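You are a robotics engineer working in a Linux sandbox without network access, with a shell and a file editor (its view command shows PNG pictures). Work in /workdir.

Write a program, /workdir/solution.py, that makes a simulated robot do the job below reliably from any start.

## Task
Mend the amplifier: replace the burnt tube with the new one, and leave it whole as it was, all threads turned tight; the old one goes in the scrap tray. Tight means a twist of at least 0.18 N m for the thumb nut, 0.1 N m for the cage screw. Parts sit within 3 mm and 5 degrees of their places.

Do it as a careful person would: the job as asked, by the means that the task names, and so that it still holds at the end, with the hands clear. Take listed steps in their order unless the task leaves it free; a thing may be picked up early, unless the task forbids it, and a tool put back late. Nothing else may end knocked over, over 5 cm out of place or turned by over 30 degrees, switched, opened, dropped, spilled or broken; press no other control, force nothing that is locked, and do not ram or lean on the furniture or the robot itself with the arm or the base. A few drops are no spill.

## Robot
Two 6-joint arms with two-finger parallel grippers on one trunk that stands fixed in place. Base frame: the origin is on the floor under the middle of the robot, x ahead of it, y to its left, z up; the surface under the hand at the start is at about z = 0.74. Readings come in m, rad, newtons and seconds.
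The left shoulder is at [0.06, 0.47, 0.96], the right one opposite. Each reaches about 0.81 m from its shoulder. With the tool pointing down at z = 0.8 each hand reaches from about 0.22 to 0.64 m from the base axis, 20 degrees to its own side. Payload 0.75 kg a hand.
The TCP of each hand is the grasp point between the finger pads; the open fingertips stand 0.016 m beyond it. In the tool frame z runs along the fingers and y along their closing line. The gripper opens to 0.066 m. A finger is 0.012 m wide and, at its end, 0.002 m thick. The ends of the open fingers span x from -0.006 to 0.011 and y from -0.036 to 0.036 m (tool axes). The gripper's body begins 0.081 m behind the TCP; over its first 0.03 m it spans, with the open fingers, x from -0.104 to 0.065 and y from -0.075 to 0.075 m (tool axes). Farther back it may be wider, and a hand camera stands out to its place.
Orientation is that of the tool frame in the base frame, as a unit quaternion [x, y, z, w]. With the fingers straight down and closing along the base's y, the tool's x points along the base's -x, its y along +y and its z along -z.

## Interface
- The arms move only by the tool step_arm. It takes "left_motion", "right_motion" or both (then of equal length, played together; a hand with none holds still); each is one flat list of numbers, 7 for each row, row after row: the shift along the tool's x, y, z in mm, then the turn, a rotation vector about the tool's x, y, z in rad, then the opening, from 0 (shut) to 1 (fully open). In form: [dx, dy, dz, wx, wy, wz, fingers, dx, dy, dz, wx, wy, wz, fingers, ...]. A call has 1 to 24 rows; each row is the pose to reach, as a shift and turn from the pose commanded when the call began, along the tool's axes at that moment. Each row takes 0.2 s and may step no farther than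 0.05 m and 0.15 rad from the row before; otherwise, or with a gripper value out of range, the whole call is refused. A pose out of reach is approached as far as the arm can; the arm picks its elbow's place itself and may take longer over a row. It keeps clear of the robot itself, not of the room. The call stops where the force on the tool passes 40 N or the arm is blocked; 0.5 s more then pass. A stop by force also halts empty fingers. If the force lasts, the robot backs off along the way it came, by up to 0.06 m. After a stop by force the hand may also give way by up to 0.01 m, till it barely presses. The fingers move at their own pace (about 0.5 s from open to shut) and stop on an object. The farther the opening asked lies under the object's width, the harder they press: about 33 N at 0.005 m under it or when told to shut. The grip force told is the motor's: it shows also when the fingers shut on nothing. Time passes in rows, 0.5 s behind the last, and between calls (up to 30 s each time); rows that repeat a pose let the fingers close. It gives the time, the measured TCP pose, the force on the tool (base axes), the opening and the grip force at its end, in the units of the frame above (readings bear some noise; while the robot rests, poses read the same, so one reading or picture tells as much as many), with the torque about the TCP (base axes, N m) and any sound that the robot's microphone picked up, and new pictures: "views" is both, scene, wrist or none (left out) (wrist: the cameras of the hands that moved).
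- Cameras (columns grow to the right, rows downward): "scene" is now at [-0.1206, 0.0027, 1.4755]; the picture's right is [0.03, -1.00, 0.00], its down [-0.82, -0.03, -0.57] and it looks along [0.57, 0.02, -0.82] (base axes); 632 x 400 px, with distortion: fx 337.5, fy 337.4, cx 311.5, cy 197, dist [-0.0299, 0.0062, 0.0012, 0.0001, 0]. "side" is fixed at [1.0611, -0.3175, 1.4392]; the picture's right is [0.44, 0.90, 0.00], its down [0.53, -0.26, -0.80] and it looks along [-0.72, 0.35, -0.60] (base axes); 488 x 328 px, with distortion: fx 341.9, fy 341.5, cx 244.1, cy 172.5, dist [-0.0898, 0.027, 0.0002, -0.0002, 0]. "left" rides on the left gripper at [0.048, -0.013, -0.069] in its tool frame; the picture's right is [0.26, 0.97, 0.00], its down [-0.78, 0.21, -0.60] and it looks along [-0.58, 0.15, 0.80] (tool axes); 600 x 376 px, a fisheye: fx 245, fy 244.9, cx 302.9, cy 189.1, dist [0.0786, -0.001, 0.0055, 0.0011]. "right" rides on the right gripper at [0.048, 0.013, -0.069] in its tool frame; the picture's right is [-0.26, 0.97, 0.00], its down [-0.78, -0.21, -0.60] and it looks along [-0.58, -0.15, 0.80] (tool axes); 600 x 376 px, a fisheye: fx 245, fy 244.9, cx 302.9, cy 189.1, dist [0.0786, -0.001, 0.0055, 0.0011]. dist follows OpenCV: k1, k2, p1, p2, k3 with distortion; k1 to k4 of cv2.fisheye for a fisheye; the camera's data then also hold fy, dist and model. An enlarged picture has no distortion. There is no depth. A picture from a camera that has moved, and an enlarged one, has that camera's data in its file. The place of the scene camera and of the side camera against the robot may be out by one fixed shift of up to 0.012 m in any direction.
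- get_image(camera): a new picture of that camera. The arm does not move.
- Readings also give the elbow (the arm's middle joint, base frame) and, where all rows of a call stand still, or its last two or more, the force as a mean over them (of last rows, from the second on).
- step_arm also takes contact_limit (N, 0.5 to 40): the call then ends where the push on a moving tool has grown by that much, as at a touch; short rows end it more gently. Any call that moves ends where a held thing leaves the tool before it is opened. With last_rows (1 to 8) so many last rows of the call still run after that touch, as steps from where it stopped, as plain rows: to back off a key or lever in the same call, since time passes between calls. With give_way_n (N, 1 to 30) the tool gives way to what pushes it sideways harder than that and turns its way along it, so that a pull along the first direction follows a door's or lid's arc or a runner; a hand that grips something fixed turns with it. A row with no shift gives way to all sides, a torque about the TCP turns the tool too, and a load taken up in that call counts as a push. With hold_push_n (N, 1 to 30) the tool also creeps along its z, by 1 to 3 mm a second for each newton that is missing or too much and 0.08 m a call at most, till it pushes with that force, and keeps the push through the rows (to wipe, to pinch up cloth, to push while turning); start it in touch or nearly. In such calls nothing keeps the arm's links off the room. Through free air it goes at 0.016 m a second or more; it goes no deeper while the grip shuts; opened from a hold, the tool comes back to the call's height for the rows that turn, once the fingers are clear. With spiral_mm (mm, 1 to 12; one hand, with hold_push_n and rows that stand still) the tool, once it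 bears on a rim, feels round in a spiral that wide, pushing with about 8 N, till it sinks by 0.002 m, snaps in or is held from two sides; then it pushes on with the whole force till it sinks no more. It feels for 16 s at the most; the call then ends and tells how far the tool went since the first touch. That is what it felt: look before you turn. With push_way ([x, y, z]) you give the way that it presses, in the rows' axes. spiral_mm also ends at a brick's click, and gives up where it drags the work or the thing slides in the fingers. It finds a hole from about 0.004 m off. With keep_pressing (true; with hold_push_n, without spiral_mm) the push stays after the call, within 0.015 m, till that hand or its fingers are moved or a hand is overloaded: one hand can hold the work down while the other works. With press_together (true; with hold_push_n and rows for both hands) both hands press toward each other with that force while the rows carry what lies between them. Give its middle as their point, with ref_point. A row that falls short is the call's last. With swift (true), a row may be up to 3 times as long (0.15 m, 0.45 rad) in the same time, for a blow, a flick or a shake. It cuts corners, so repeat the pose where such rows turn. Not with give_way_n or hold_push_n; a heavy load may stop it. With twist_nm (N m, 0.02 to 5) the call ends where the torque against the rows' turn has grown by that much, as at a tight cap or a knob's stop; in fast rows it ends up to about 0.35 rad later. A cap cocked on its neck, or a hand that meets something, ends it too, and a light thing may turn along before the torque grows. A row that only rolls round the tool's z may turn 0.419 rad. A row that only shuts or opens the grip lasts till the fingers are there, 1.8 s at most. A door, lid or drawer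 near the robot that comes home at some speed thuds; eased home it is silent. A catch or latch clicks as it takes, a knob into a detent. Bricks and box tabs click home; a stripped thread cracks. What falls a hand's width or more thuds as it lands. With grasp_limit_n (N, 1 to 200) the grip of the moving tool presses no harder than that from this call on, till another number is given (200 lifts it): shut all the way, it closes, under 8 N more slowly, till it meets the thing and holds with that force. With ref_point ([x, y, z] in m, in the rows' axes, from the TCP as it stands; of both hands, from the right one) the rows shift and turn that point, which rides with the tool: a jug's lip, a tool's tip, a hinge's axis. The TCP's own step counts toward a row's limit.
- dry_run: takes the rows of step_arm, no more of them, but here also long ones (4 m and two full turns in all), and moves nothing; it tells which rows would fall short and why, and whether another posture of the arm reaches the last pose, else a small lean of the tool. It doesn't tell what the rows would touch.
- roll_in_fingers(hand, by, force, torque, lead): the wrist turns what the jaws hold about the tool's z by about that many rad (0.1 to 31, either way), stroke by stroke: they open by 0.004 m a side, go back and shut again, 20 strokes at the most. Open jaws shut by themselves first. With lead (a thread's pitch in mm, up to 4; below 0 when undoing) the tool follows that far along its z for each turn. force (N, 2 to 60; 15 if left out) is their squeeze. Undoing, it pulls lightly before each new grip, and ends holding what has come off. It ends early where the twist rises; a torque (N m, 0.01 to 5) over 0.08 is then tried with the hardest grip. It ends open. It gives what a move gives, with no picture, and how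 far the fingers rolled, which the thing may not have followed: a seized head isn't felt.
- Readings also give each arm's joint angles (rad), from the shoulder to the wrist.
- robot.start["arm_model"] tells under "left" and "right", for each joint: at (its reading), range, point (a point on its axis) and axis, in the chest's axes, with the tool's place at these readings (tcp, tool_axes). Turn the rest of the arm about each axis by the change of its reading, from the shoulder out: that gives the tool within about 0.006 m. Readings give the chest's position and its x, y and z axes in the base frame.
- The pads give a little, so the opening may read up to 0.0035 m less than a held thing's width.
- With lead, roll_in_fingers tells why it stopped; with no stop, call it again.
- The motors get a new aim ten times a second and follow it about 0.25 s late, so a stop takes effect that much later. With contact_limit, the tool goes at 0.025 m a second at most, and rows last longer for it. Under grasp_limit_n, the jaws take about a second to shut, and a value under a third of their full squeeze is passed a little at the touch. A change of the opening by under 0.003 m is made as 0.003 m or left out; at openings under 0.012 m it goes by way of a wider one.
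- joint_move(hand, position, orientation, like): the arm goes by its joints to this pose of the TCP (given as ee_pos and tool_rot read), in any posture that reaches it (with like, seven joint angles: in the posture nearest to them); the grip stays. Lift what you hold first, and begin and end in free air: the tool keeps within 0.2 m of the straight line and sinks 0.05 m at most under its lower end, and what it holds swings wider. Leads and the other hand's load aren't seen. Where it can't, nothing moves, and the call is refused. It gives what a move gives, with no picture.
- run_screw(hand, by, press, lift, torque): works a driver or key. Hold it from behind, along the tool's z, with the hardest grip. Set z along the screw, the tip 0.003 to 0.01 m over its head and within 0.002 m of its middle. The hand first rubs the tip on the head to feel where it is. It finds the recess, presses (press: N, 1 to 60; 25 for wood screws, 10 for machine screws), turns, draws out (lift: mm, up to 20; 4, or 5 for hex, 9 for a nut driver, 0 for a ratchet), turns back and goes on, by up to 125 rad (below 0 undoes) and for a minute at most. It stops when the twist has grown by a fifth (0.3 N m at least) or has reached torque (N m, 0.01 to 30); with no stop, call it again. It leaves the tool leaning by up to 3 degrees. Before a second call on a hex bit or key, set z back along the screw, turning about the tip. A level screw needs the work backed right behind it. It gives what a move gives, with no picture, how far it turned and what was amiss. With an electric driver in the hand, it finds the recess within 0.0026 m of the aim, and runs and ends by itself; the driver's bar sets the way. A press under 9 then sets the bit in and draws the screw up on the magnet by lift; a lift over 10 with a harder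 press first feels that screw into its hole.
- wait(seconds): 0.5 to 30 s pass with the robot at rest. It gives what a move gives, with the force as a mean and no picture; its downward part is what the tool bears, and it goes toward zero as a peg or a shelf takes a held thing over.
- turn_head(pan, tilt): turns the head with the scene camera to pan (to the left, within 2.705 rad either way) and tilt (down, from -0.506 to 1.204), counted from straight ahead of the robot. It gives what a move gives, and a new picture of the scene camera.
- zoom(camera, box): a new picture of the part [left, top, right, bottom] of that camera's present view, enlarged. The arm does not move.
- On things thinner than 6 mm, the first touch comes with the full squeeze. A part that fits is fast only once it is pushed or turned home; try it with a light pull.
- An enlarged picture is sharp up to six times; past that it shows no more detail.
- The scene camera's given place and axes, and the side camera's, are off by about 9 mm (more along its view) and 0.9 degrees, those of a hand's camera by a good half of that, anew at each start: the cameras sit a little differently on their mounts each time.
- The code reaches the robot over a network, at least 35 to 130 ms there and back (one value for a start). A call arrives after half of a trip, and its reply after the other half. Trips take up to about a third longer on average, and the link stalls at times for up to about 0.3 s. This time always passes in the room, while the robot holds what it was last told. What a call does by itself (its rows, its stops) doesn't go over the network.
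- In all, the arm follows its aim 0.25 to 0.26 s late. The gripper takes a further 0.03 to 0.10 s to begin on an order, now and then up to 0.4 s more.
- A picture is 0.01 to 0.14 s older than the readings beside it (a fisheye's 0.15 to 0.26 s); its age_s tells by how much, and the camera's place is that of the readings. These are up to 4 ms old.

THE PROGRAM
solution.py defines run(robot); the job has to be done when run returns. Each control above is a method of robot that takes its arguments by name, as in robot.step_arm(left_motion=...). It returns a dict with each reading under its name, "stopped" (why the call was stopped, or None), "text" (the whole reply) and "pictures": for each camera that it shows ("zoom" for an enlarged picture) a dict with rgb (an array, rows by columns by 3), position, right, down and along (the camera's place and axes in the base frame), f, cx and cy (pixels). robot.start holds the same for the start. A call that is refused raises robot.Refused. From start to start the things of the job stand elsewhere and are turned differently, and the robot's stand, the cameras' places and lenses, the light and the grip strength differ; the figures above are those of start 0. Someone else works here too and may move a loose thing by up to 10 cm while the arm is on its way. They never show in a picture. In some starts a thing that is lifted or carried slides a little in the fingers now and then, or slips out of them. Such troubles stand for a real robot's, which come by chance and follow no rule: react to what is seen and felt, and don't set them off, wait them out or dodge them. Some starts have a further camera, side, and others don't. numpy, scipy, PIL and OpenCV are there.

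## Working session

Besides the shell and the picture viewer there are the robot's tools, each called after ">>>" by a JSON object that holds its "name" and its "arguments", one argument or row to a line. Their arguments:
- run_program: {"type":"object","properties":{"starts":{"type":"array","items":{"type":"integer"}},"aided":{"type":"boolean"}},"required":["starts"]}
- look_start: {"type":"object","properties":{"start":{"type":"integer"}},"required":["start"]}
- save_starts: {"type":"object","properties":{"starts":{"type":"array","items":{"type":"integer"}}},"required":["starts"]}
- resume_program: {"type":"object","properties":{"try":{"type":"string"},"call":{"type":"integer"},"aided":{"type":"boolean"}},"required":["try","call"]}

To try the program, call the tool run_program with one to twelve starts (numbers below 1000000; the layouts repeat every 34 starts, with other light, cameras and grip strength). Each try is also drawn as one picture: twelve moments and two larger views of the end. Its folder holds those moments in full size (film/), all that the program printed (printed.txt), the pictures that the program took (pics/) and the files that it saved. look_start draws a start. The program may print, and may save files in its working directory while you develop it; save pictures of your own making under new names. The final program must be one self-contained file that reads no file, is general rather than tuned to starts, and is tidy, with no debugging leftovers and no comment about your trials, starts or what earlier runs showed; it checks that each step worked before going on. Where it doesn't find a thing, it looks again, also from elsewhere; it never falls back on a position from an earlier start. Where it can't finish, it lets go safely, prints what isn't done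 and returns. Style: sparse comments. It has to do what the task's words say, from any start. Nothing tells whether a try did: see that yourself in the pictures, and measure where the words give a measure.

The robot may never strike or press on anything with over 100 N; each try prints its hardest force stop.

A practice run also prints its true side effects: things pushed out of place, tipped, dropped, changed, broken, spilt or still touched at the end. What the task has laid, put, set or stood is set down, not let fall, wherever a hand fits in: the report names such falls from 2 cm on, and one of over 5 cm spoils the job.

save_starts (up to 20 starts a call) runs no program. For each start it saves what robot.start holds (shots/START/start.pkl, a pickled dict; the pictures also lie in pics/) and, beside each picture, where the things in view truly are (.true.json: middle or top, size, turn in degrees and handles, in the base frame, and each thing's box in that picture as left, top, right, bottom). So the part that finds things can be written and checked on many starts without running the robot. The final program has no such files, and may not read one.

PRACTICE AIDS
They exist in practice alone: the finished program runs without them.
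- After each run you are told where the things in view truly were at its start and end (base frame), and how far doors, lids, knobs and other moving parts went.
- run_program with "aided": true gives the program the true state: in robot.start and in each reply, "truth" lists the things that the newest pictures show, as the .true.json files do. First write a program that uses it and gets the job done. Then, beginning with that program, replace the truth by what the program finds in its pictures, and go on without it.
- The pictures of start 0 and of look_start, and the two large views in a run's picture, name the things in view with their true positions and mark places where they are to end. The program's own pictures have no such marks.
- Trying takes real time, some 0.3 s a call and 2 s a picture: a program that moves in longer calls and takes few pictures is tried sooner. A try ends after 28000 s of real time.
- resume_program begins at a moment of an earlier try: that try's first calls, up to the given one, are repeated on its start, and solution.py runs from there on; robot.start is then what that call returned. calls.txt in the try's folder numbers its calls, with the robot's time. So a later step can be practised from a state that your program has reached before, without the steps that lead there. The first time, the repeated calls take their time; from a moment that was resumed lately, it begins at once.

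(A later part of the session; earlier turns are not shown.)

```bash
cd /workdir && cat src/a_geom.py src/b_arm.py
```

```text
"""Swap the burnt tube of a caged amplifier with two light arms and their cameras."""
import re
from dataclasses import dataclass
from functools import cached_property, partial

import cv2
import numpy as np
from scipy import ndimage
from scipy.optimize import least_squares
from scipy.spatial.transform import Rotation

MM = 0.001
X, Y, Z = np.eye(3)
DOWN = np.diag([-1.0, 1.0, -1.0])


class Trouble(Exception):
    """A step that did not work."""


class Lost(Trouble):
    """A held thing is no longer in the fingers; the cell keeps where that happened."""

    def __init__(self, arm):
        super().__init__(f'something has slipped out of the {arm.side} hand')
        arm.cell.fallen, arm.held = arm.pose @ arm.held, None


# ---------------------------------------------------------------- geometry

def rot(v):
    return cv2.Rodrigues(np.asarray(v, float))[0]


def rotvec(R):
    return Rotation.from_matrix(R).as_rotvec()


def frame(R=np.eye(3), p=(0, 0, 0)):
    M = np.eye(4)
    M[:3, :3], M[:3, 3] = R, p
    return M


def shift(x, y, z):
    return frame(p=(x, y, z))


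def inv(M):
    return frame(M[:3, :3].T, -M[:3, :3].T @ M[:3, 3])


def apply(M, points):
    return np.asarray(points, float) @ M[:3, :3].T + M[:3, 3]


def unit(v):
    v = np.asarray(v, float)
    return v / (np.linalg.norm(v, axis=-1, keepdims=True) + 1e-12)


def norm(v):
    return np.linalg.norm(v, axis=-1)


def wrap(angle, period=2 * np.pi):
    return (angle + period / 2) % period - period / 2


def square_up(R):
    u, _, vt = np.linalg.svd(R)
    return u @ vt


def moved(M, step):
    return frame(M[:3, :3], M[:3, 3] + step)


def nudged(M, twist):
    """M shifted by twist[:3] and turned about its own origin by twist[3:], in base axes."""
    return frame(rot(twist[3:]) @ M[:3, :3], M[:3, 3] + twist[:3])


def gap(A, B):
    """The twist that takes A to B."""
    return np.r_[B[:3, 3] - A[:3, 3], rotvec(B[:3, :3] @ A[:3, :3].T)]


def about(point, turn):
    R = rot(turn)
    return frame(R, point - R @ point)


def swing(a, b):
    """The shortest rotation vector that takes direction a to direction b."""
    a, b = unit(a), unit(b)
    c = np.cross(a, b)
    return unit(c) * np.arctan2(norm(c), a @ b)


def heading(v):
    return np.arctan2(v[1], v[0])


def level(angle):
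    return np.array([np.cos(angle), np.sin(angle), 0.0])


def flat_pose(x, y, z, yaw):
    return frame(rot(Z * yaw), (x, y, z))


def down(yaw=0.0, lean=(0, 0, 0)):
    return rot(lean) @ rot(Z * yaw) @ DOWN


def spun(pose, way):
    """The pose turned about its own z till its y is nearest to a direction."""
    return pose @ frame(rot(Z * (heading(way @ pose[:3, :3]) - np.pi / 2)))


def meet(origins, directions):
    """The point nearest to a set of rays."""
    A = np.eye(3) - directions[:, :, None] * directions[:, None, :]
    return np.linalg.solve(A.sum(0) + 1e-9 * np.eye(3), np.einsum('nij,nj->i', A, origins))


# ---------------------------------------------------------------- the hand's shape

OPEN = 0.066
TIP = 0.0162
TIPS = Z * TIP


def finger_section(z, opening):
    """The bounds in x and |y| of a wedge-shaped finger at a tool z."""
    up = TIP - z
    return (-0.0019 - 0.42 * up, 0.0082 + 0.25 * up + 0.3 * np.maximum(up - 0.05, 0),
            opening / 2 + 0.08 * up, opening / 2 + 0.002 + 0.48 * up)


def in_fingers(points, opening, margin=0.6 * MM):
    x, y, z = np.moveaxis(points, -1, 0)
    back, front, inner, outer = finger_section(z, opening)
    return ((z < TIP + margin) & (x > back - margin) & (x < front + margin)
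            & (np.abs(y) > inner - margin) & (np.abs(y) < outer + margin))


def hand_points(opening):
    """Points on the fingers, the camera and the gripper's body, in tool axes."""
    points = []
    for z in np.r_[np.arange(TIP, -0.03, -0.005), np.arange(-0.036, -0.081, -0.011)]:
        back, front, inner, outer = finger_section(z, opening)
        points += [(x, s * y, z) for x in np.linspace(back, front, 5) for y in (inner, (inner + outer) / 2, outer) for s in (1, -1)]
    points += [(x, y, z) for x in np.linspace(-0.104, 0.065, 14) for y in np.linspace(-0.075, 0.075, 13) for z in (-0.081, -0.111)]
    points += [(0.048 + 0.8 * d, y, -0.069 + 0.6 * d) for d in (-0.02, 0, 0.02) for y in np.linspace(-0.033, 0.033, 7)]
    return np.array(points)


def box(pose, size, middle):
    """A box whose size and middle are given in mm in the axes of a pose."""
    return pose @ shift(*np.multiply(middle, MM)), np.multiply(size, MM / 2)


def clearance(points, boxes):
    nearest = 1.0
    for pose, half in boxes:
        out = np.abs(apply(inv(pose), points)) - half
        nearest = min(nearest, (norm(out.clip(0)) + out.max(1).clip(None, 0)).min())
    return nearest


# ---------------------------------------------------------------- pictures

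class View:
    """A picture with its lens; the owner turns the told camera pose into the true one."""

    tube = None

    def __init__(self, picture, owner=None):
        self.rgb = picture['rgb']
        self.size = np.array(self.rgb.shape[1::-1])
        self.focal = np.array([picture['f'], picture.get('fy', picture['f'])])
        self.centre = np.array([picture['cx'], picture['cy']])
        self.model, self.dist = picture.get('model'), picture.get('dist')
        axes = np.array([picture['right'], picture['down'], picture['along']]).T
        self.told = frame(square_up(axes), picture['position'])
        self.owner = owner
        if owner:
            self.joints, self.opening = owner.q.copy(), owner.width
        self.cache = {}
        self.update()

    def update(self):
        self.pose = self.owner.camera_pose(self) if self.owner else self.told
        self.eye = self.pose[:3, 3]
        self.tool = self.owner.pose_at(self.joints) if self.owner else None

    def without(self, error):
        """Move the camera so that it shows things where they are, not off by an error."""
        self.pose = inv(error) @ self.pose
        self.eye = self.pose[:3, 3]
        return self

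    @property
    def grey(self):
        return cv2.cvtColor(self.rgb, cv2.COLOR_RGB2GRAY).astype(np.float32)

    def hides(self, points):
        """Which points the camera's own fingers, or a tube in them, stand in front of."""
        if self.tool is None:
            return np.zeros(len(points), bool)
        eye, points = apply(inv(self.tool), self.eye), apply(inv(self.tool), points)
        way = points - eye
        share = np.minimum(np.linspace(0.03, 0.16, 44) / norm(way)[:, None], 0.99)
        samples = eye + way[:, None] * share[..., None]
        hidden = in_fingers(samples, self.opening)
        if self.tube is not None:
            samples = apply(inv(self.tube), samples)
            hidden |= (norm(samples[..., :2]) < 0.018) & (np.abs(samples[..., 2] - 0.031) < 0.046)
        return hidden.any(1)

    @cached_property
    def fingers(self):
        """A mask of the pixels that show the camera's own fingers."""
        width, height = self.size
        if self.tool is None:
            return np.zeros((height, width), np.uint8)
        uv = np.stack(np.meshgrid(np.arange(3, width, 6), np.arange(3, height, 6)), -1)
        mask = self.hides(self.eye + self.rays(uv).reshape(-1, 3)).reshape(uv.shape[:2]).astype(np.uint8)
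        return cv2.resize(cv2.dilate(mask, np.ones((3, 3))), (width, height), interpolation=cv2.INTER_NEAREST)

    def lens(self, P):
        k = self.dist
        if self.model == 'fisheye':
            r = np.hypot(P[..., 0], P[..., 1]) + 1e-12
            t = np.arctan2(r, P[..., 2])
            xy = P[..., :2] * (t * np.polyval([*k[::-1], 1], t * t) / r)[..., None]
        else:
            xy = P[..., :2] / np.maximum(P[..., 2:], 1e-4)
            if self.model == 'radial':
                x, y = xy[..., 0], xy[..., 1]
                r2 = np.minimum(x * x + y * y, 2.5)
                s = 1 + r2 * (k[0] + r2 * (k[1] + r2 * k[4]))
                xy = np.stack([x * s + 2 * k[2] * x * y + k[3] * (r2 + 2 * x * x),
                               y * s + k[2] * (r2 + 2 * y * y) + 2 * k[3] * x * y], -1)
        return xy * self.focal + self.centre

    def bearings(self, uv):
        uv = np.asarray(uv, float)
        xy = (uv - self.centre) / self.focal
        if self.model == 'fisheye':
            t = np.linspace(0, 1.7, 600)
            t = np.interp(norm(xy), t * np.polyval([*self.dist[::-1], 1], t * t), t)[..., None]
            return np.concatenate([unit(xy) * np.sin(t), np.cos(t)], -1)
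        P = np.concatenate([xy, np.ones_like(xy[..., :1])], -1)
        for _ in range(8 if self.model else 0):
            P[..., :2] += (uv - self.lens(P)) / self.focal
        return unit(P)

    def project(self, points):
        return self.lens((np.asarray(points, float) - self.eye) @ self.pose[:3, :3])

    def rays(self, uv):
        return self.bearings(uv) @ self.pose[:3, :3].T

    def on_plane(self, uv, z):
        d = self.rays(uv)
        return self.eye + d * ((z - self.eye[2]) / d[..., 2:])

    def inside(self, uv, margin=2):
        ok = np.all((uv >= margin) & (uv <= self.size - 1 - margin), axis=-1)
        if self.model == 'fisheye':
            ok &= norm(uv - self.centre) < 0.49 * self.size[0] - margin
        return ok

    def sample(self, image, uv):
        flat = np.asarray(uv, np.float32).reshape(-1, 2)
        count = len(flat)
        flat = np.concatenate([flat, np.zeros((-count % 512 + 512, 2), np.float32)]).reshape(-1, 512, 2)
        out = cv2.remap(image, flat, None, cv2.INTER_LINEAR, borderMode=cv2.BORDER_REPLICATE)
        return out.reshape(-1, *image.shape[2:])[:count].reshape(*np.shape(uv)[:-1], *image.shape[2:])


# ---------------------------------------------------------------- arms

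JOINTS = [0, 1, 3, 4, 5, 6]
BAND = np.array([2.2, 15.5, 6.5, 2.0, 3.0, 2.5]) * MM       # half the dead band of each joint, rad
STIFFNESS = np.array([52.0, 125.0, 220.0, 20.0, 55.0, 10.0])  # N m per rad


class Chain:
    """Kinematics of one arm."""

    def __init__(self, start, side):
        model = start['arm_model'][side]
        chest = frame(np.array(start['chest axes']).T, start['chest position'])
        self.zero = np.array(model['at'])[JOINTS]
        self.points = apply(chest, np.array(model['point'])[JOINTS])
        self.axes = unit(np.array(model['axis'])[JOINTS] @ chest[:3, :3].T)
        self.tool = chest @ frame(square_up(np.array(model['tool_axes']).T), model['tcp'])
        self.low, self.high = np.array(model['range'])[JOINTS].T
        upper, fore = self.points[2] - self.points[1], self.points[4] - self.points[2]
        self.straight = self.zero[2] - swing(upper, fore) @ self.axes[2]
        self.spin = np.sign(self.axes[5] @ self.tool[:3, 2])

    def links(self, q):
        M, points, axes = np.eye(4), [], []
        for point, axis, turn in zip(self.points, self.axes, q - self.zero):
            points.append(apply(M, point))
            axes.append(M[:3, :3] @ axis)
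            M = M @ about(point, axis * turn)
        return M @ self.tool, np.array(points), np.array(axes)

    def forward(self, q):
        return self.links(q)[0]

    def jacobian(self, q):
        M, points, axes = self.links(q)
        return M, np.vstack([np.cross(axes, M[:3, 3] - points).T, axes.T])

    def solve(self, pose, q):
        q = np.array(q, float)
        for _ in range(40):
            M, J = self.jacobian(q)
            error = gap(M, pose)
            if np.abs(error).max() < 1e-6:
                return q
            step = np.linalg.solve(J.T @ J + 1e-6 * np.eye(6), J.T @ error)
            q += step / max(1, np.abs(step).max() / 0.3)
            q[2] = max(q[2], self.straight + 0.02)
        return None

    def guess(self, pose):
        """Joints for a pose, elbow up and wrist bent down; None if out of reach."""
        _, points, _ = self.links(self.zero)
        wrist = apply(pose, apply(inv(self.tool), points[4]))
        q = np.array([self.zero[0], 0.3, 1.2, 0.0, 1.4, 0.0])
        q[0] += wrap(heading(wrist - points[1]) - heading(points[4] - points[1])) * self.axes[0, 2]
        M = self.forward(q)
        tilt = rot(swing(M[:3, 2], pose[:3, 2])) @ M[:3, :3]
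        q[5] = rotvec(pose[:3, :3] @ tilt.T) @ pose[:3, 2] * self.spin
        q = self.solve(pose, q)
        if q is not None:
            q[5] = wrap(q[5])
        return q

    def margin(self, q):
        if q is None:
            return -1.0
        return min((q - self.low).min(), (self.high - q).min(), q[2] - self.straight - 0.12, q[4] - 0.2)


class Arm:
    """One arm. Joint values are those that are read; poses are true ones."""

    def __init__(self, cell, side):
        self.cell, self.side = cell, side
        self.sign = 1 if side == 'left' else -1
        self.chain = Chain(cell.robot.start, side)
        self.errors = np.zeros(12)
        self.grip, self.held = 1.0, None
        self.load, self.bias, self.lead = np.zeros(3), np.zeros(3), np.zeros(6)
        self.read(cell.robot.start)
        self.aim, self.adrift = self.q.copy(), True
        self.lens = View(cell.robot.start['pictures'][side])
        self.eye = inv(self.chain.tool) @ self.lens.told

    def read(self, reply):
        get = lambda name: np.array(reply[f'{self.side}_{name}'], float)
        q = get('joint angles')[JOINTS]
        M, J = self.chain.jacobian(q)
        told = frame(Rotation.from_quat(get('tool_rot')).as_matrix(), get('ee_pos'))
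        weight = np.array([1 / 0.0001] * 3 + [1 / 0.0007] * 3)
        A = np.vstack([J * weight[:, None], np.eye(6) / 0.0008])
        self.q = q + np.linalg.lstsq(A, np.r_[gap(M, told) * weight, np.zeros(6)], rcond=None)[0]
        self.width, self.squeeze = float(get('gripper_width')), float(get('grip_force'))
        self.force, self.moment = get('ft_force'), get('moment')

    def pose_at(self, q):
        return self.chain.forward(q + self.errors[:6])

    @property
    def pose(self):
        return self.pose_at(self.q)

    @property
    def mount(self):
        return self.eye @ frame(rot(self.errors[9:]), self.errors[6:9])

    def camera_pose(self, view):
        correction = self.pose_at(view.joints) @ inv(self.chain.forward(view.joints))
        return correction @ view.told @ frame(rot(self.errors[9:]), self.errors[6:9])

    def joints_for(self, pose, near=None):
        q = self.chain.guess(pose) if near is None else self.chain.solve(pose, near + self.errors[:6])
        return None if q is None else q - self.errors[:6]

    def reaches(self, pose, margin=0.1):
        return self.chain.margin(self.joints_for(pose)) > margin

    def bend(self, pose):
        """How far the elbow is from straight at a pose."""
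        q = self.joints_for(pose)
        return 0.0 if q is None else q[2] - self.chain.straight

    def allowed(self, pose):
        """Whether the robot lets the hand down to a pose, or would meet itself there."""
        high, low = (self.joints_for(M) for M in (self.raised(pose, 0.15), moved(pose, (-0.004, 0, -0.008))))
        if high is None or low is None:
            return False
        path = [*np.linspace(self.aim, high, 9)[1:], *np.linspace(high, low, 4)[1:]]
        rows = np.reshape(self.rows(path, 0.8), (-1, 7))
        for before, row in zip(rows, rows[1:]):
            row[3:6] = min(row[3:6], row[3:6] - 2 * np.pi * unit(row[3:6]), key=lambda turn: norm(turn - before[3:6]))
        return 'would meet' not in self.cell.call('dry_run', **{f'{self.side}_motion': rows.ravel().tolist()})['text']

    def leaned(self, pose, bend=0.36):
        """The pose, leaning about its fingertips as little as brings it into reach."""
        tips = apply(pose, TIPS)
        away = np.cross(-Z, unit((tips - self.chain.points[1]) * [1, 1, 0]))
        works = lambda lean: self.bend(about(tips, away * lean) @ pose) > bend
        low, high = 0.0, 0.0 if works(0) else 1.0
        while high - low > 0.003:
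            low, high = (low, (low + high) / 2) if works((low + high) / 2) else ((low + high) / 2, high)
        return about(tips, away * high) @ pose

    def raised(self, pose, height):
        return self.leaned(moved(pose, Z * height), 0.22)

    def over(self, tips, roll):
        """An upright hand with its fingertips at a point and its last joint at roll."""
        return self.rolled(self.leaned(frame(DOWN, tips + TIPS), 0.55), roll)

    def rolled(self, pose, roll):
        """The pose turned about its z so that the last joint stands at roll."""
        q = self.joints_for(pose)
        if q is None:
            raise Trouble(f'the {self.side} hand cannot reach {pose[:3, 3].round(3)}')
        return self.pose_at(np.r_[q[:5], roll])

    def rolling(self, aim, to, step=0.41):
        return [np.r_[aim[:5], t] for t in np.linspace(aim[5], to, int(abs(to - aim[5]) / step) + 2)[1:]]

    def three_rolls(self):
        """Rolls that show a thing from all sides, the nearest first."""
        return np.array([2.1, 0, -2.1]) * (1 if self.q[5] > 0 else -1)

    def roll(self, to, step=0.41, **options):
        self.cell.play({self: self.rolling(self.aim, to, step)}, **options)

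    def rows(self, aims, grips):
        back, out = inv(self.chain.forward(self.aim)), []
        for q, grip in zip(aims, np.broadcast_to(grips, len(aims))):
            M = back @ self.chain.forward(q)
            out += [*(M[:3, 3] / MM), *rotvec(M[:3, :3]), grip]
        return [float(v) for v in out]

    def sag(self, q, load=None, point=(0, 0, 0)):
        """How far the aim lies off the joints at rest while the tool exerts a force."""
        M, points, axes = self.chain.links(q + self.errors[:6])
        hand = (points[4] + M[:3, 3]) / 2
        lever = lambda j, at: np.cross(at - points[j], -Z) @ axes[j]
        sag = -np.array([0, 0.033 * (lever(1, points[2]) + lever(1, hand)), 0.02 * lever(2, hand),
                         0.06 * lever(3, hand), 0.03 * lever(4, hand), 0])
        load = self.load if load is None else self.load + load
        return sag + np.cross(axes, apply(M, point) - points) @ load / STIFFNESS

    def led(self, path):
        """Aims that lead the joints along a path through their friction."""
        aims, last, lead = [], self.q, np.clip(self.aim - self.q - self.sag(self.q), -BAND, BAND)
        for q in path:
            lead = np.clip(lead + 4 * (q - last), -BAND, BAND)
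            aims.append(q + self.sag(q) + lead)
            last = q
        return aims

    def need(self, pose):
        q = self.joints_for(pose)
        if self.chain.margin(q) < 0:
            raise Trouble(f'the {self.side} hand cannot reach {pose[:3, 3].round(3)}')
        return q

    def above(self, pose, height, point=TIPS):
        """The pose with a point of the tool raised, leaning a little so that shoulder and elbow both rise."""
        q, goal = self.need(pose), apply(pose, point) + Z * height
        tangent = unit(np.cross(Z, goal - self.chain.points[1]))
        axes = np.array([Z, np.cross(tangent, Z)])
        q[2] = max(q[2] - 1.5 * height, min(q[2], self.chain.straight + 0.2))
        for _ in range(4):
            M, J = self.chain.jacobian(q + self.errors[:6])
            J[:3] += np.cross(J[3:].T, M[:3, :3] @ point).T
            error = np.r_[goal - apply(M, point), axes @ gap(M, pose)[3:]]
            q[[0, 1, 3, 4, 5]] += np.linalg.solve(np.vstack([J[:3], axes @ J[3:]])[:, [0, 1, 3, 4, 5]], error)
        return self.pose_at(q)

    def aim_for(self, pose):
        q = self.need(moved(pose, self.bias))
        return q + self.sag(q) + self.lead

    def place(self, pose, point=TIPS, height=0.014):
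        """Come down to a pose from a little way up, each joint from a fixed side, and learn from the miss."""
        if self.adrift:
            self.go(self.above(self.pose, height, point))
            self.cell.anchor(self, self.q + self.sag(self.q))
        run = self.need(self.above(pose, height, point)) - self.need(pose)
        J = self.chain.jacobian(self.q)[1]
        run[[0, 3]] += np.where(np.abs(run[[0, 3]]) < 0.004, [0.005, -0.005 * np.sign(J[:3, 0] @ J[:3, 3])], 0)
        self.lead = np.clip(-4 * run, -BAND, BAND)
        goal = self.aim_for(pose)
        start = goal + run - 2 * self.lead
        path = self.between(self.aim, np.r_[start[:5], self.aim[5]])
        path += [path[-1]] + self.rolling(path[-1], start[5])
        self.drive(path + self.between(start, goal, 0.02), hold=1)
        miss = apply(pose, point) - apply(self.pose, point)
        if not self.adrift:
            self.bias = np.clip(self.bias + miss * np.interp(np.abs(miss), [0.5 * MM, 2 * MM], [0.4, 0.9]), -0.015, 0.015)
        return miss

    def hover(self, pose, height=0.0, point=TIPS, within=0.9 * MM, upright=0.6):
        """Place the hand till the miss is small; upright is the weight of a miss in height."""
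        last = 0.0
        for _ in range(7):
            miss = self.place(self.above(pose, height, point), point)
            rests = max(miss[2], last) < -MM and abs(miss[2] - last) < 0.3 * MM
            if rests or norm(miss * [1, 1, upright]) < within:
                return
            last = miss[2]

    def lower(self, pose, beyond=0.0, point=TIPS, step=3 * MM):
        """Go on down from a hover, aiming beyond a pose; tells how far above the pose the hand has stayed."""
        self.drive(self.between(self.aim, self.aim_for(self.above(pose, -beyond, point)), step), hold=1)
        return self.height(point) - apply(pose, point)[2]

    def feel_in(self, force=8):
        """Press down and feel round in a spiral till the held thing sinks."""
        self.cell.play({self: [self.aim] * 2}, hold_push_n=force, spiral_mm=4, push_way=(-self.pose[2, :3]).tolist())
        self.aim, self.adrift = self.q.copy(), True

    def height(self, point=TIPS):
        return apply(self.pose, point)[2]

    def bear(self, force, point=TIPS):
        """The aim at which the hand stays where it is and pushes down with a force (up, below zero)."""
        way = -np.sign(self.chain.jacobian(self.q)[1][2]) * [0, 1, 1, 0, 0, 0]
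        return self.q + self.sag(self.q, -Z * force, point) + way * BAND * np.clip(force / 2, -1, 1)

    def push(self, force, point=TIPS, hold=0):
        self.cell.play({self: self.between(self.aim, self.bear(force, point), 0.008, 0.04)}, hold=hold)

    def route(self, *poses, step=0.03, turn=0.12):
        path, last = [], self.q
        for pose in poses:
            q = self.need(pose)
            path += self.between(last, q, step, turn)
            last = q
        path = self.led(path)
        return self.between(self.aim, path[0], 0.035, 0.13) + path[1:]

    def drive(self, path, hold=0):
        """Play aims that have to be followed to their end."""
        for _ in range(5):
            row = self.cell.play({self: path}, hold)
            if not self.cell.cut:
                return
            # Near full stretch the joints' friction alone can read as a blow.
            if self.q[2] - self.chain.straight > 0.75:
                break
            rest = path[min(row, len(path)) - 1:]
            path = self.between(self.aim, rest[0]) + rest[1:]
        raise Trouble(self.cell.cut)

    def go(self, *poses, step=0.03, hold=0):
        self.drive(self.route(*poses, step=step), hold)

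    def travel(self, pose, over, step=0.03, hold=0):
        """Up, across with the fingertips no lower than over, and down."""
        stops = [self.raised(M, over - apply(M, TIPS)[2]) for M in (self.pose, pose) if apply(M, TIPS)[2] < over - 0.003]
        if self.adrift:
            if self.height() < over - 0.003:
                self.go(stops.pop(0), step=step)
            self.cell.anchor(self, self.q + self.sag(self.q))
        if norm((pose - self.pose)[:3, 3]) > 0.1:
            self.bias = np.zeros(3)
        self.go(*stops, pose, step=step, hold=hold)

    def set_grip(self, width):
        self.grip = float(np.clip(width / OPEN, 0, 1))
        if width:
            self.load, self.held = np.zeros(3), None
        self.cell.play({self: [self.aim]})

    def let_go(self, opening, height=0.04):
        self.set_grip(opening)
        self.go(self.above(self.pose, height), step=0.012)

    def holds(self, width):
        """Whether the fingers are shut on something of about that width."""
        return self.squeeze > 5 and width - 4 * MM < self.width < width + 2 * MM

    def between(self, a, b, step=0.03, turn=0.12):
        """Joint values along the straight line from joints a to joints b."""
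        A, B = self.chain.forward(a), self.chain.forward(b)
        count = max(norm(B[:3, 3] - A[:3, 3]) / step, np.abs(b - a).max() / turn, 1)
        while True:
            path, last = [], A
            for t in np.linspace(0, 1, int(np.ceil(count)) + 1)[1:]:
                q = a + (b - a) * t
                line = frame(self.chain.forward(q)[:3, :3], A[:3, 3] + (B[:3, 3] - A[:3, 3]) * t)
                exact = self.chain.solve(line, q)
                path.append(exact if self.chain.margin(exact) > 0 else q)
            poses = [A] + [self.chain.forward(q) for q in path]
            steps = np.array([gap(P, Q) for P, Q in zip(poses, poses[1:])])
            if norm(steps[:, :3]).max() < 0.04 and norm(steps[:, 3:]).max() < 0.135:
                return path
            count *= 1.25


class Cell:
    """The robot: both arms and the head camera."""

    def __init__(self, robot):
        self.robot, self.cut, self.snapped, self.fallen = robot, '', False, None
        self.arms = self.left, self.right = Arm(self, 'left'), Arm(self, 'right')
        self.head = View(robot.start['pictures']['scene'])

    def call(self, name, **arguments):
        reply = getattr(self.robot, name)(**arguments)
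        if 'left_ee_pos' in reply:
            self.snapped |= any(line.startswith('heard') and 'snap' in line for line in reply['text'].splitlines())
            for arm in self.arms:
                arm.read(reply)
        return reply

    def play(self, paths, hold=0, **options):
        """Send joint aims to one or both arms; tells the number of the last row that was begun."""
        length = max(len(p) for p in paths.values()) + hold
        paths = {arm: list(p) + [p[-1]] * (length - len(p)) for arm, p in paths.items()}
        for i in range(0, length, 24):
            rows = {f'{arm.side}_motion': arm.rows(p[i:i + 24], arm.grip) for arm, p in paths.items()}
            reply = self.call('step_arm', **rows, **options)
            self.cut = (reply['stopped'] or 'out of reach' * ('out of reach' in reply['text'])).split(';')[0]
            for arm, p in paths.items():
                arm.aim = arm.q.copy() if self.cut else p[i:i + 24][-1].copy()
                arm.adrift |= bool(self.cut)
            for arm in self.arms:
                if arm.held is not None and (arm.width < 0.004 or f'({arm.side} hand): the held thing left' in self.cut):
                    raise Lost(arm)
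            if self.cut:
                return i + int(row[1] if (row := re.search(r'row (\d+)', self.cut)) else 1)
        return length

    def anchor(self, arm, q):
        """Give the arm an absolute aim, so that the aim is known again."""
        M = arm.chain.forward(q)
        self.call('joint_move', hand=arm.side, position=M[:3, 3].tolist(),
                  orientation=Rotation.from_matrix(M[:3, :3]).as_quat().tolist(), like=np.insert(q, 2, 0).tolist())
        arm.aim, arm.adrift = q.copy(), False

    def look(self, arm):
        view = View(self.call('get_image', camera=arm.side)['pictures'][arm.side], arm)
        view.tube = arm.held
        return view

    def zoom(self, arm, points, radius=0.0):
        """An enlarged picture, by a hand or else by the head, that holds balls of a radius round the points."""
        lens, eye, camera = (arm.lens, arm.pose @ arm.mount, arm.side) if arm else (self.head, self.head.pose, 'scene')
        points = np.atleast_2d(points)[:, None] + radius * np.vstack([eye[:3, :2].T, -eye[:3, :2].T])
        uv = lens.lens(apply(inv(eye), points.reshape(-1, 3)))
        low, high = np.clip(uv.min(0), 0, lens.size - 30), np.clip(uv.max(0), 30, lens.size)
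        high = np.maximum(high, low + 30)
        reply = self.call('zoom', camera=camera, box=[int(v) for v in (*low, *high)])
        return View(reply['pictures']['zoom'], arm)
```

```bash
cd /workdir && cat src/c_calib.py src/d_fit.py src/d_parts.py
```

```text
# ---------------------------------------------------------------- self-calibration

# Left-hand poses (x, y, z, yaw, lean about x, lean about y); the right hand mirrors them.
CALIBRATION_POSES = [
    (0.43, 0.17, 1.07, 0.7, -0.3, 0.3), (0.27, 0.37, 1.09, 0.5, -0.7, -0.3), (0.45, 0.22, 1.10, 0.4, -0.6, 0.4),
    (0.27, 0.19, 1.06, -0.2, 0.2, -0.4), (0.34, 0.30, 1.06, -0.5, 0.0, 0.0), (0.23, 0.19, 1.09, -0.7, 0.2, -0.6),
    (0.43, 0.17, 1.07, -1.3, -0.4, 0.4), (0.47, 0.42, 1.07, -1.5, -0.5, -0.1), (0.46, 0.21, 1.16, -1.6, 0.3, -0.6),
    (0.46, 0.22, 1.07, -1.8, -0.6, 0.4), (0.22, 0.26, 1.10, -2.0, -0.6, -0.6), (0.25, 0.19, 1.12, -2.3, 0.2, -0.6),
    (0.23, 0.40, 1.08, -2.4, 0.1, -0.6), (0.46, 0.33, 1.07, -2.6, -0.4, 0.4)]
ERROR_SPREAD = np.array([0.05] * 6 + [0.006] * 3 + [0.008] * 3)


def own_parts(views):
    """Mask of what stays put in a hand camera: the fingers and the dark rim."""
    stack = np.stack([v.grey / v.grey.mean() for v in views])
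    still = (np.percentile(stack, 80, axis=0) < 0.85).astype(np.uint8)
    return cv2.dilate(cv2.morphologyEx(still, cv2.MORPH_OPEN, np.ones((3, 3))), np.ones((9, 9)))


def features(view, mask):
    big = cv2.resize(view.grey, None, fx=2, fy=2, interpolation=cv2.INTER_CUBIC)
    big = np.clip(big * 200 / np.percentile(big, 97), 0, 255).astype(np.uint8)
    sift = cv2.SIFT_create(1500, contrastThreshold=0.015, enable_precise_upscale=True)
    spots, marks = sift.detectAndCompute(big, 255 * (1 - cv2.resize(mask, None, fx=2, fy=2)))
    if marks is None:
        return np.zeros((0, 3)), np.zeros((0, 128), np.float32)
    uv = (np.array([s.pt for s in spots]) - 0.5) / 2
    return view.bearings(uv), np.sqrt(marks / marks.sum(1, keepdims=True))


def pair_up(views, found):
    """Bearings of the same spots in pairs of views."""
    pairs = []
    for i, (rays_a, marks_a) in enumerate(found):
        for j, (rays_b, marks_b) in enumerate(found[:i]):
            if min(len(rays_a), len(rays_b)) < 20 or norm(views[i].eye - views[j].eye) < 0.04:
                continue
            likeness = marks_a @ marks_b.T
            best = likeness.argmax(1)
            top = np.partition(likeness, -2, axis=1)
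            keep = (1 - top[:, -1] < 0.6 * (1 - top[:, -2])) & (likeness.argmax(0)[best] == np.arange(len(best)))
            a, b = rays_a[keep], rays_b[best[keep]]
            pairs += [np.c_[np.full(len(a), i), np.full(len(a), j), a, b]]
    pairs = np.concatenate(pairs)
    return pairs[:, 0].astype(int), pairs[:, 1].astype(int), pairs[:, 2:5], pairs[:, 5:]


def fit_errors(arms, views, pairs):
    """Set the joint and camera-mount errors that make matched rays meet; tells how many do."""
    i, j, a, b = pairs

    def misses(errors):
        for arm, e in zip(arms, errors.reshape(2, 12)):
            arm.errors = e.copy()
        poses = np.array([v.owner.camera_pose(v) for v in views])
        da = np.einsum('nij,nj->ni', poses[i, :3, :3], a)
        db = np.einsum('nij,nj->ni', poses[j, :3, :3], b)
        base = unit(poses[j, :3, 3] - poses[i, :3, 3])
        na, nb = np.cross(base, da), np.cross(base, db)
        parallax = ((da - db) * base).sum(1)
        return (na * db).sum(1) / np.sqrt((na * na).sum(1) + (nb * nb).sum(1) + 1e-4), parallax

    errors, prior = np.zeros(24), np.tile(ERROR_SPREAD, 2) ** -2.0
    for scale in np.r_[np.geomspace(0.06, 0.002, 16), [0.002] * 4]:
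        J = np.stack([misses(errors + 1e-5 * e)[0] for e in np.eye(24)], 1)
        miss, parallax = misses(errors)
        J = (J - miss[:, None]) / 1e-5
        weight = (parallax > -2 * scale) / (1 + (miss / scale) ** 2) ** 2 / scale ** 2 / 20
        H = J.T @ (J * weight[:, None]) + np.diag(prior)
        errors -= np.linalg.solve(H, J.T @ (weight * miss) + prior * errors)
    good = np.abs(misses(errors)[0]) < 0.003
    for view in views:
        view.update()
    return good.sum()


# ---------------------------------------------------------------- fitting outlines to pictures

# Colour of the inner side of an edge against its outer side; ANY takes every edge.
ANY, LIGHT, DARK = np.zeros(3), np.ones(3) / 3, -np.ones(3) / 3
RED, YELLOW = np.array([1.0, -0.7, -0.3]), np.array([0.3, 0.7, -1.0])


def marks(points, along, outward, tone):
    """Rows of point (given in mm), direction, outward side and tone."""
    return np.hstack(np.broadcast_arrays(np.asarray(points) * MM, along, outward, tone))


def ring(radius, z, tone=ANY, centre=(0, 0), facing=None, count=36):
    """A circle about z; with facing, only the half toward that direction."""
    angles = np.arange(count) * 2 * np.pi / count
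    out = np.c_[np.cos(angles), np.sin(angles), np.zeros(count)]
    if facing is not None:
        out = out[out @ unit(facing * [1, 1, 0]) > 0.15]
    return marks(out * radius + [*centre, z], np.cross(Z, out), out, tone)


def edge(a, b, outward=Z, tone=ANY, count=10):
    return marks(np.linspace(a, b, count), unit(np.subtract(b, a)), outward, tone)


def oblong(length, width, z, tone=ANY, centre=(0, 0), count=14):
    corner = lambda i, j: np.array([centre[0] + i * length / 2, centre[1] + j * width / 2, z])
    short = max(3, int(count * width / length))
    return np.vstack([edge(corner(-0.94, s), corner(0.94, s), s * Y, tone, count) for s in (1, -1)]
                     + [edge(corner(s, -0.85), corner(s, 0.85), s * X, tone, short) for s in (1, -1)])


def walls(radius, low, high, eye, tone=ANY, count=8):
    """The two outlines of a cylinder about z."""
    half = np.arccos(min(0.99, radius * MM / norm(eye[:2])))
    sides = [level(heading(eye) + s * half) for s in (1, -1)]
    return np.vstack([edge(out * radius + Z * low, out * radius + Z * high, out, tone, count) for out in sides])


def dome(radius, z, eye, tone=ANY, count=28):
    """The outline of the upper half of a ball."""
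    sight = eye / MM - Z * z
    near = radius / norm(sight)
    rim = ring(1 / MM, 0, count=count)[:, :3] @ rot(swing(Z, sight)).T
    out = rim * np.sqrt(1 - near ** 2) + unit(sight) * near
    return marks(out * radius + Z * z, np.cross(unit(sight), rim), rim, tone)[out[:, 2] > -0.05]


def slopes(view, blur):
    """Steps of log colour along columns and rows."""
    blur = 2 ** (np.round(2 * np.log2(max(blur, 1.0))) / 2)
    if blur not in view.cache:
        shrink = max(1, int(blur / 2))
        image = np.log(view.rgb.astype(np.float32) + 14)
        height, width = np.array(image.shape[:2]) // shrink
        image = cv2.resize(image[:height * shrink, :width * shrink], (width, height), interpolation=cv2.INTER_AREA)
        image = cv2.GaussianBlur(image, None, blur / shrink) * np.float32(2.5 * blur / shrink / 8)
        view.cache = {blur: (shrink, cv2.Sobel(image, -1, 1, 0), cv2.Sobel(image, -1, 0, 1))}
    return view.cache[blur]


def profiles(shape, pose, view, blur, offsets):
    """Edge strength across each mark of a shape, and how far a twist of the pose moves the mark."""
    eye = apply(inv(pose), view.eye)
    rows = shape(eye)
    points, tone = rows[:, :3], rows[:, 9:]
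    see = lambda p: view.project(apply(pose, p))
    uv = see(points)
    along = unit(see(points + 1e-5 * rows[:, 3:6]) - uv)
    across = along[:, ::-1] * [1, -1]
    across *= np.where(((see(points + 1e-5 * rows[:, 6:9]) - uv) * across).sum(1) < 0, -1, 1)[:, None]
    scale = view.focal[0] / norm(points - eye)
    J = np.stack([((see(points + 1e-5 * e) - uv) * across).sum(1) for e in np.eye(3)], 1) / 1e-5 / scale[:, None]
    J = np.c_[J, np.cross(points, J)]
    spots = uv[:, None] + across[:, None] * (scale[:, None] * offsets)[..., None]
    shrink, *images = slopes(view, blur * np.median(scale))
    gx, gy = (view.sample(image, (spots + 0.5) / shrink - 0.5) for image in images)
    normal, skew = (gx * d[:, :1, None] + gy * d[:, 1:, None] for d in (-across, along))
    toned = np.einsum('nkc,nc->nk', normal, tone) - np.abs(np.einsum('nkc,nc->nk', skew, tone))
    strength = np.where(tone.any(1)[:, None], toned, (norm(normal) - norm(skew)) / 1.7).clip(0)
    shown = view.inside(uv) & ~view.hides(apply(pose, points))
    return (strength / (strength + 0.12) * view.inside(spots))[shown], J[shown]


def fit(shape, pose, views, shifts, turns=(0, 0, 0), grain=0.2):
    """The pose near a guess at which a shape lies on the pictures' edges, and how well it does (0 to 1).

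    The search goes as far as shifts (mm) and turns (degrees) along the shape's own axes.
    """
    limits = np.r_[np.multiply(shifts, MM), np.radians(turns)]
    size = norm(shape(apply(inv(pose), views[0].eye))[:, :3]).max()
    levers = np.array([1, 1, 1, size, size, size])
    random, total, spread = np.random.default_rng(0), np.zeros(6), limits.copy()
    blur = max((spread * levers).max() / 10, grain * MM)
    for last in range(20):
        step = blur / 2
        count = int(min(norm(spread * levers) / step, 40)) + 2
        found = [profiles(shape, pose, v, blur, np.arange(-count, count + 1) * step) for v in views]
        strength, J = (np.concatenate(part) for part in zip(*found))
        if len(J) < 12:
            return pose, 0.0
        table, base = strength.ravel().astype(np.float32), np.arange(len(J)) * (2 * count + 1)

        def merit(twists):
            at = np.clip(twists @ J.T / step + count, 0, 2 * count - 1e-3).astype(np.float32)
            index = at.astype(int)
            part = at - index
            return (table[base + index] * (1 - part) + table[base + index + 1] * part).mean(1)

        twists = np.vstack([np.zeros(6), random.uniform(-1, 1, (250 * np.count_nonzero(limits), 6)) * spread])
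        for noise in (0.3, 0.2, 0.12, 0.07, 0.04, 0.02):
            cost = 0.015 * (((total + twists) / (limits + 1e-12)) ** 2).sum(1) - merit(twists)
            best = twists[np.argsort(cost)[:20]]
            twists = np.vstack([best, np.repeat(best, 15, 0) + noise * spread * random.normal(size=(300, 6))])
        pose, total = pose @ frame(rot(best[0, 3:]), best[0, :3]), total + best[0]
        if blur <= grain * MM and last:
            return pose, float(merit(best[:1])[0])
        spread = np.minimum(limits, 4 * blur / levers)
        blur = max(blur / 2, grain * MM)


# ---------------------------------------------------------------- the parts

TABLE = 0.74
STRAP = 0.92
SCREW_SPAN = 0.108
BARS = 11.3  # mm between the cage's bars

# Places in the amplifier's axes: the origin is on the cage's strap, x runs to the right and y to the back.
POSTS = [shift(side * SCREW_SPAN, 0, 0) for side in (-1, 1)]
STUD = shift(-0.024, 0, -0.035)
SOCKETS = [shift(x, 0, -0.108) for x in (-0.06, 0.012)]


def screw_shape(eye):
    """A screw's head, with its underside at z = 0."""
    return np.vstack([ring(4.1, 4.0), ring(5.5, 2.6, LIGHT, facing=eye)])


def head_shape(eye):
    """The bright top of a screw's head, from afar."""
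    return ring(5, 3, LIGHT)


def cage_shape(eye):
    """The top of the cage, with the strap at z = 0."""
    return np.vstack([edge((side * 45, s * 12, 0), (side * 124, s * 12, 0), count=18) for s in (1, -1) for side in (1, -1)]
                     + [oblong(252, 100, -2, count=30), oblong(77, 13, 29, count=12)]
                     + [ring(4.6, 3.5, LIGHT, (side * 108, 0), count=16) for side in (1, -1)])


def cage_face(eye):
    """Axes (along, out, up) and sizes of the cage's front or right end, whichever faces the eye."""
    return (np.array([Y, X, Z]), 51, 126) if eye[0] > -eye[1] else (np.array([X, -Y, Z]), 126, 51)


def cage_frame_shape(eye):
    """The rims and corners of a face of the cage, and its top."""
    axes, half, out = cage_face(eye)
    rims = [edge((4 - half, y, z) @ axes, (half - 4, y, z) @ axes, s * Z, DARK, 30) for y, z, s in ((out, -10, -1), (out, -124, -1), (out - 3, -112, 1))]
    corners = [edge((s * (half - 0.5), out - 1, -4) @ axes, (s * (half - 0.5), out - 1, -122) @ axes, s * axes[0], DARK, 24) for s in (1, -1)]
    strap = [edge((side * 55, s * 12, 0), (side * 124, s * 12, 0)) for s in (1, -1) for side in (1, -1)]
    top = [edge((-120, s * 51, -2), (120, s * 51, -2), count=24) for s in (1, -1) if half < out]
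    return np.vstack(rims + corners + strap + top)


def cage_face_shape(eye):
    axes, half, out = cage_face(eye)
    last = 9 if half > out else 3.5
    bars = [edge((x + s, out - 1.5, -16) @ axes, (x + s, out - 1.5, -104) @ axes, s * axes[0], DARK, 7)
            for x in np.arange(-last, last + 1) * BARS for s in (1, -1)]
    return np.vstack([cage_frame_shape(eye), *bars])


def nut_shape(eye):
    """The thumb nut, with its underside at z = 0."""
    return np.vstack([ring(13.3, 16, count=48), ring(3.3, 16, count=20)])


def bar_shape(eye):
    """The retainer bar, with its top at z = 0."""
    return np.vstack([oblong(106, 36, 0, RED, count=22), ring(11, 0, -RED, (36, 0)), ring(11, 0, -RED, (-36, 0)), ring(3, 0, -RED, count=14)])


def tube_shape(eye):
    """A tube along z, with the underside of its base at z = 0."""
    return np.vstack([walls(16.5, 1, 17, eye, DARK, 12), walls(13, 24, 61, eye, count=5), dome(13, 61, eye),
                      ring(16.5, 0, facing=None if eye[2] < 0 else eye), ring(16.5, 18, facing=eye)])


def tube_foot_shape(eye):
    """The part of a tube that shows while its top is gripped."""
    return np.vstack([walls(16.5, 1, 17, eye, DARK, 14), walls(13, 22, 42, eye, count=14), walls(4, -13, -7, eye, DARK, 5),
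                      ring(16.5, 0, DARK, facing=eye, count=44), ring(13, 18, facing=eye, count=36)])


def tube_key_shape(eye):
    """The base of a plugged tube, with the white key line on its front."""
    line = [edge((s * 1.6, -16.6, 2), (s * 1.6, -16.6, 16), s * X, LIGHT, 12) for s in (1, -1)]
    return np.vstack([walls(16.5, 2, 16, eye, DARK, 10), ring(16.5, 0, DARK, facing=eye, count=44), *line])


def tray_shape(eye):
    """The rim of the scrap tray."""
    return np.vstack([oblong(110, 140, 0, YELLOW, count=18), oblong(104, 134, 0, count=8)])


def amp_boxes(amp):
    return [box(amp, (280, 190, 56), (0, 36, -152)), box(amp, (250, 72, 80), (0, 90, -84)),
            box(amp, (10, 10, 104), (-24, 0, -72)), box(amp, (34, 34, 84), (66, 0, -82)),
            *[box(amp @ post, (14, 14, 122), (0, 0, -63)) for post in POSTS]]


@dataclass(frozen=True)
class Part:
    """A part that is taken off and parked."""
    name: str
    shape: object
    size: tuple       # mm
    origin: float     # height of its origin over its foot
    grip: float       # width between the fingers
    margin: float     # bare table wanted round it
    distance: float   # distance wanted from other things
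    merit: float      # the least merit of a true fit

    def boxes(self, pose):
        return [box(pose, self.size, (0, 0, self.size[2] / 2 - self.origin / MM))]


CAGE = Part('cage', cage_shape, (252, 102, 154), 0.124, 0.014, 0.025, 0.22, 0.33)
NUT = Part('thumb nut', nut_shape, (27, 27, 16), 0.0, 0.027, 0.05, 0.09, 0.42)
BAR = Part('retainer bar', bar_shape, (106, 36, 12), 0.012, 0.037, 0.04, 0.08, 0.27)
```

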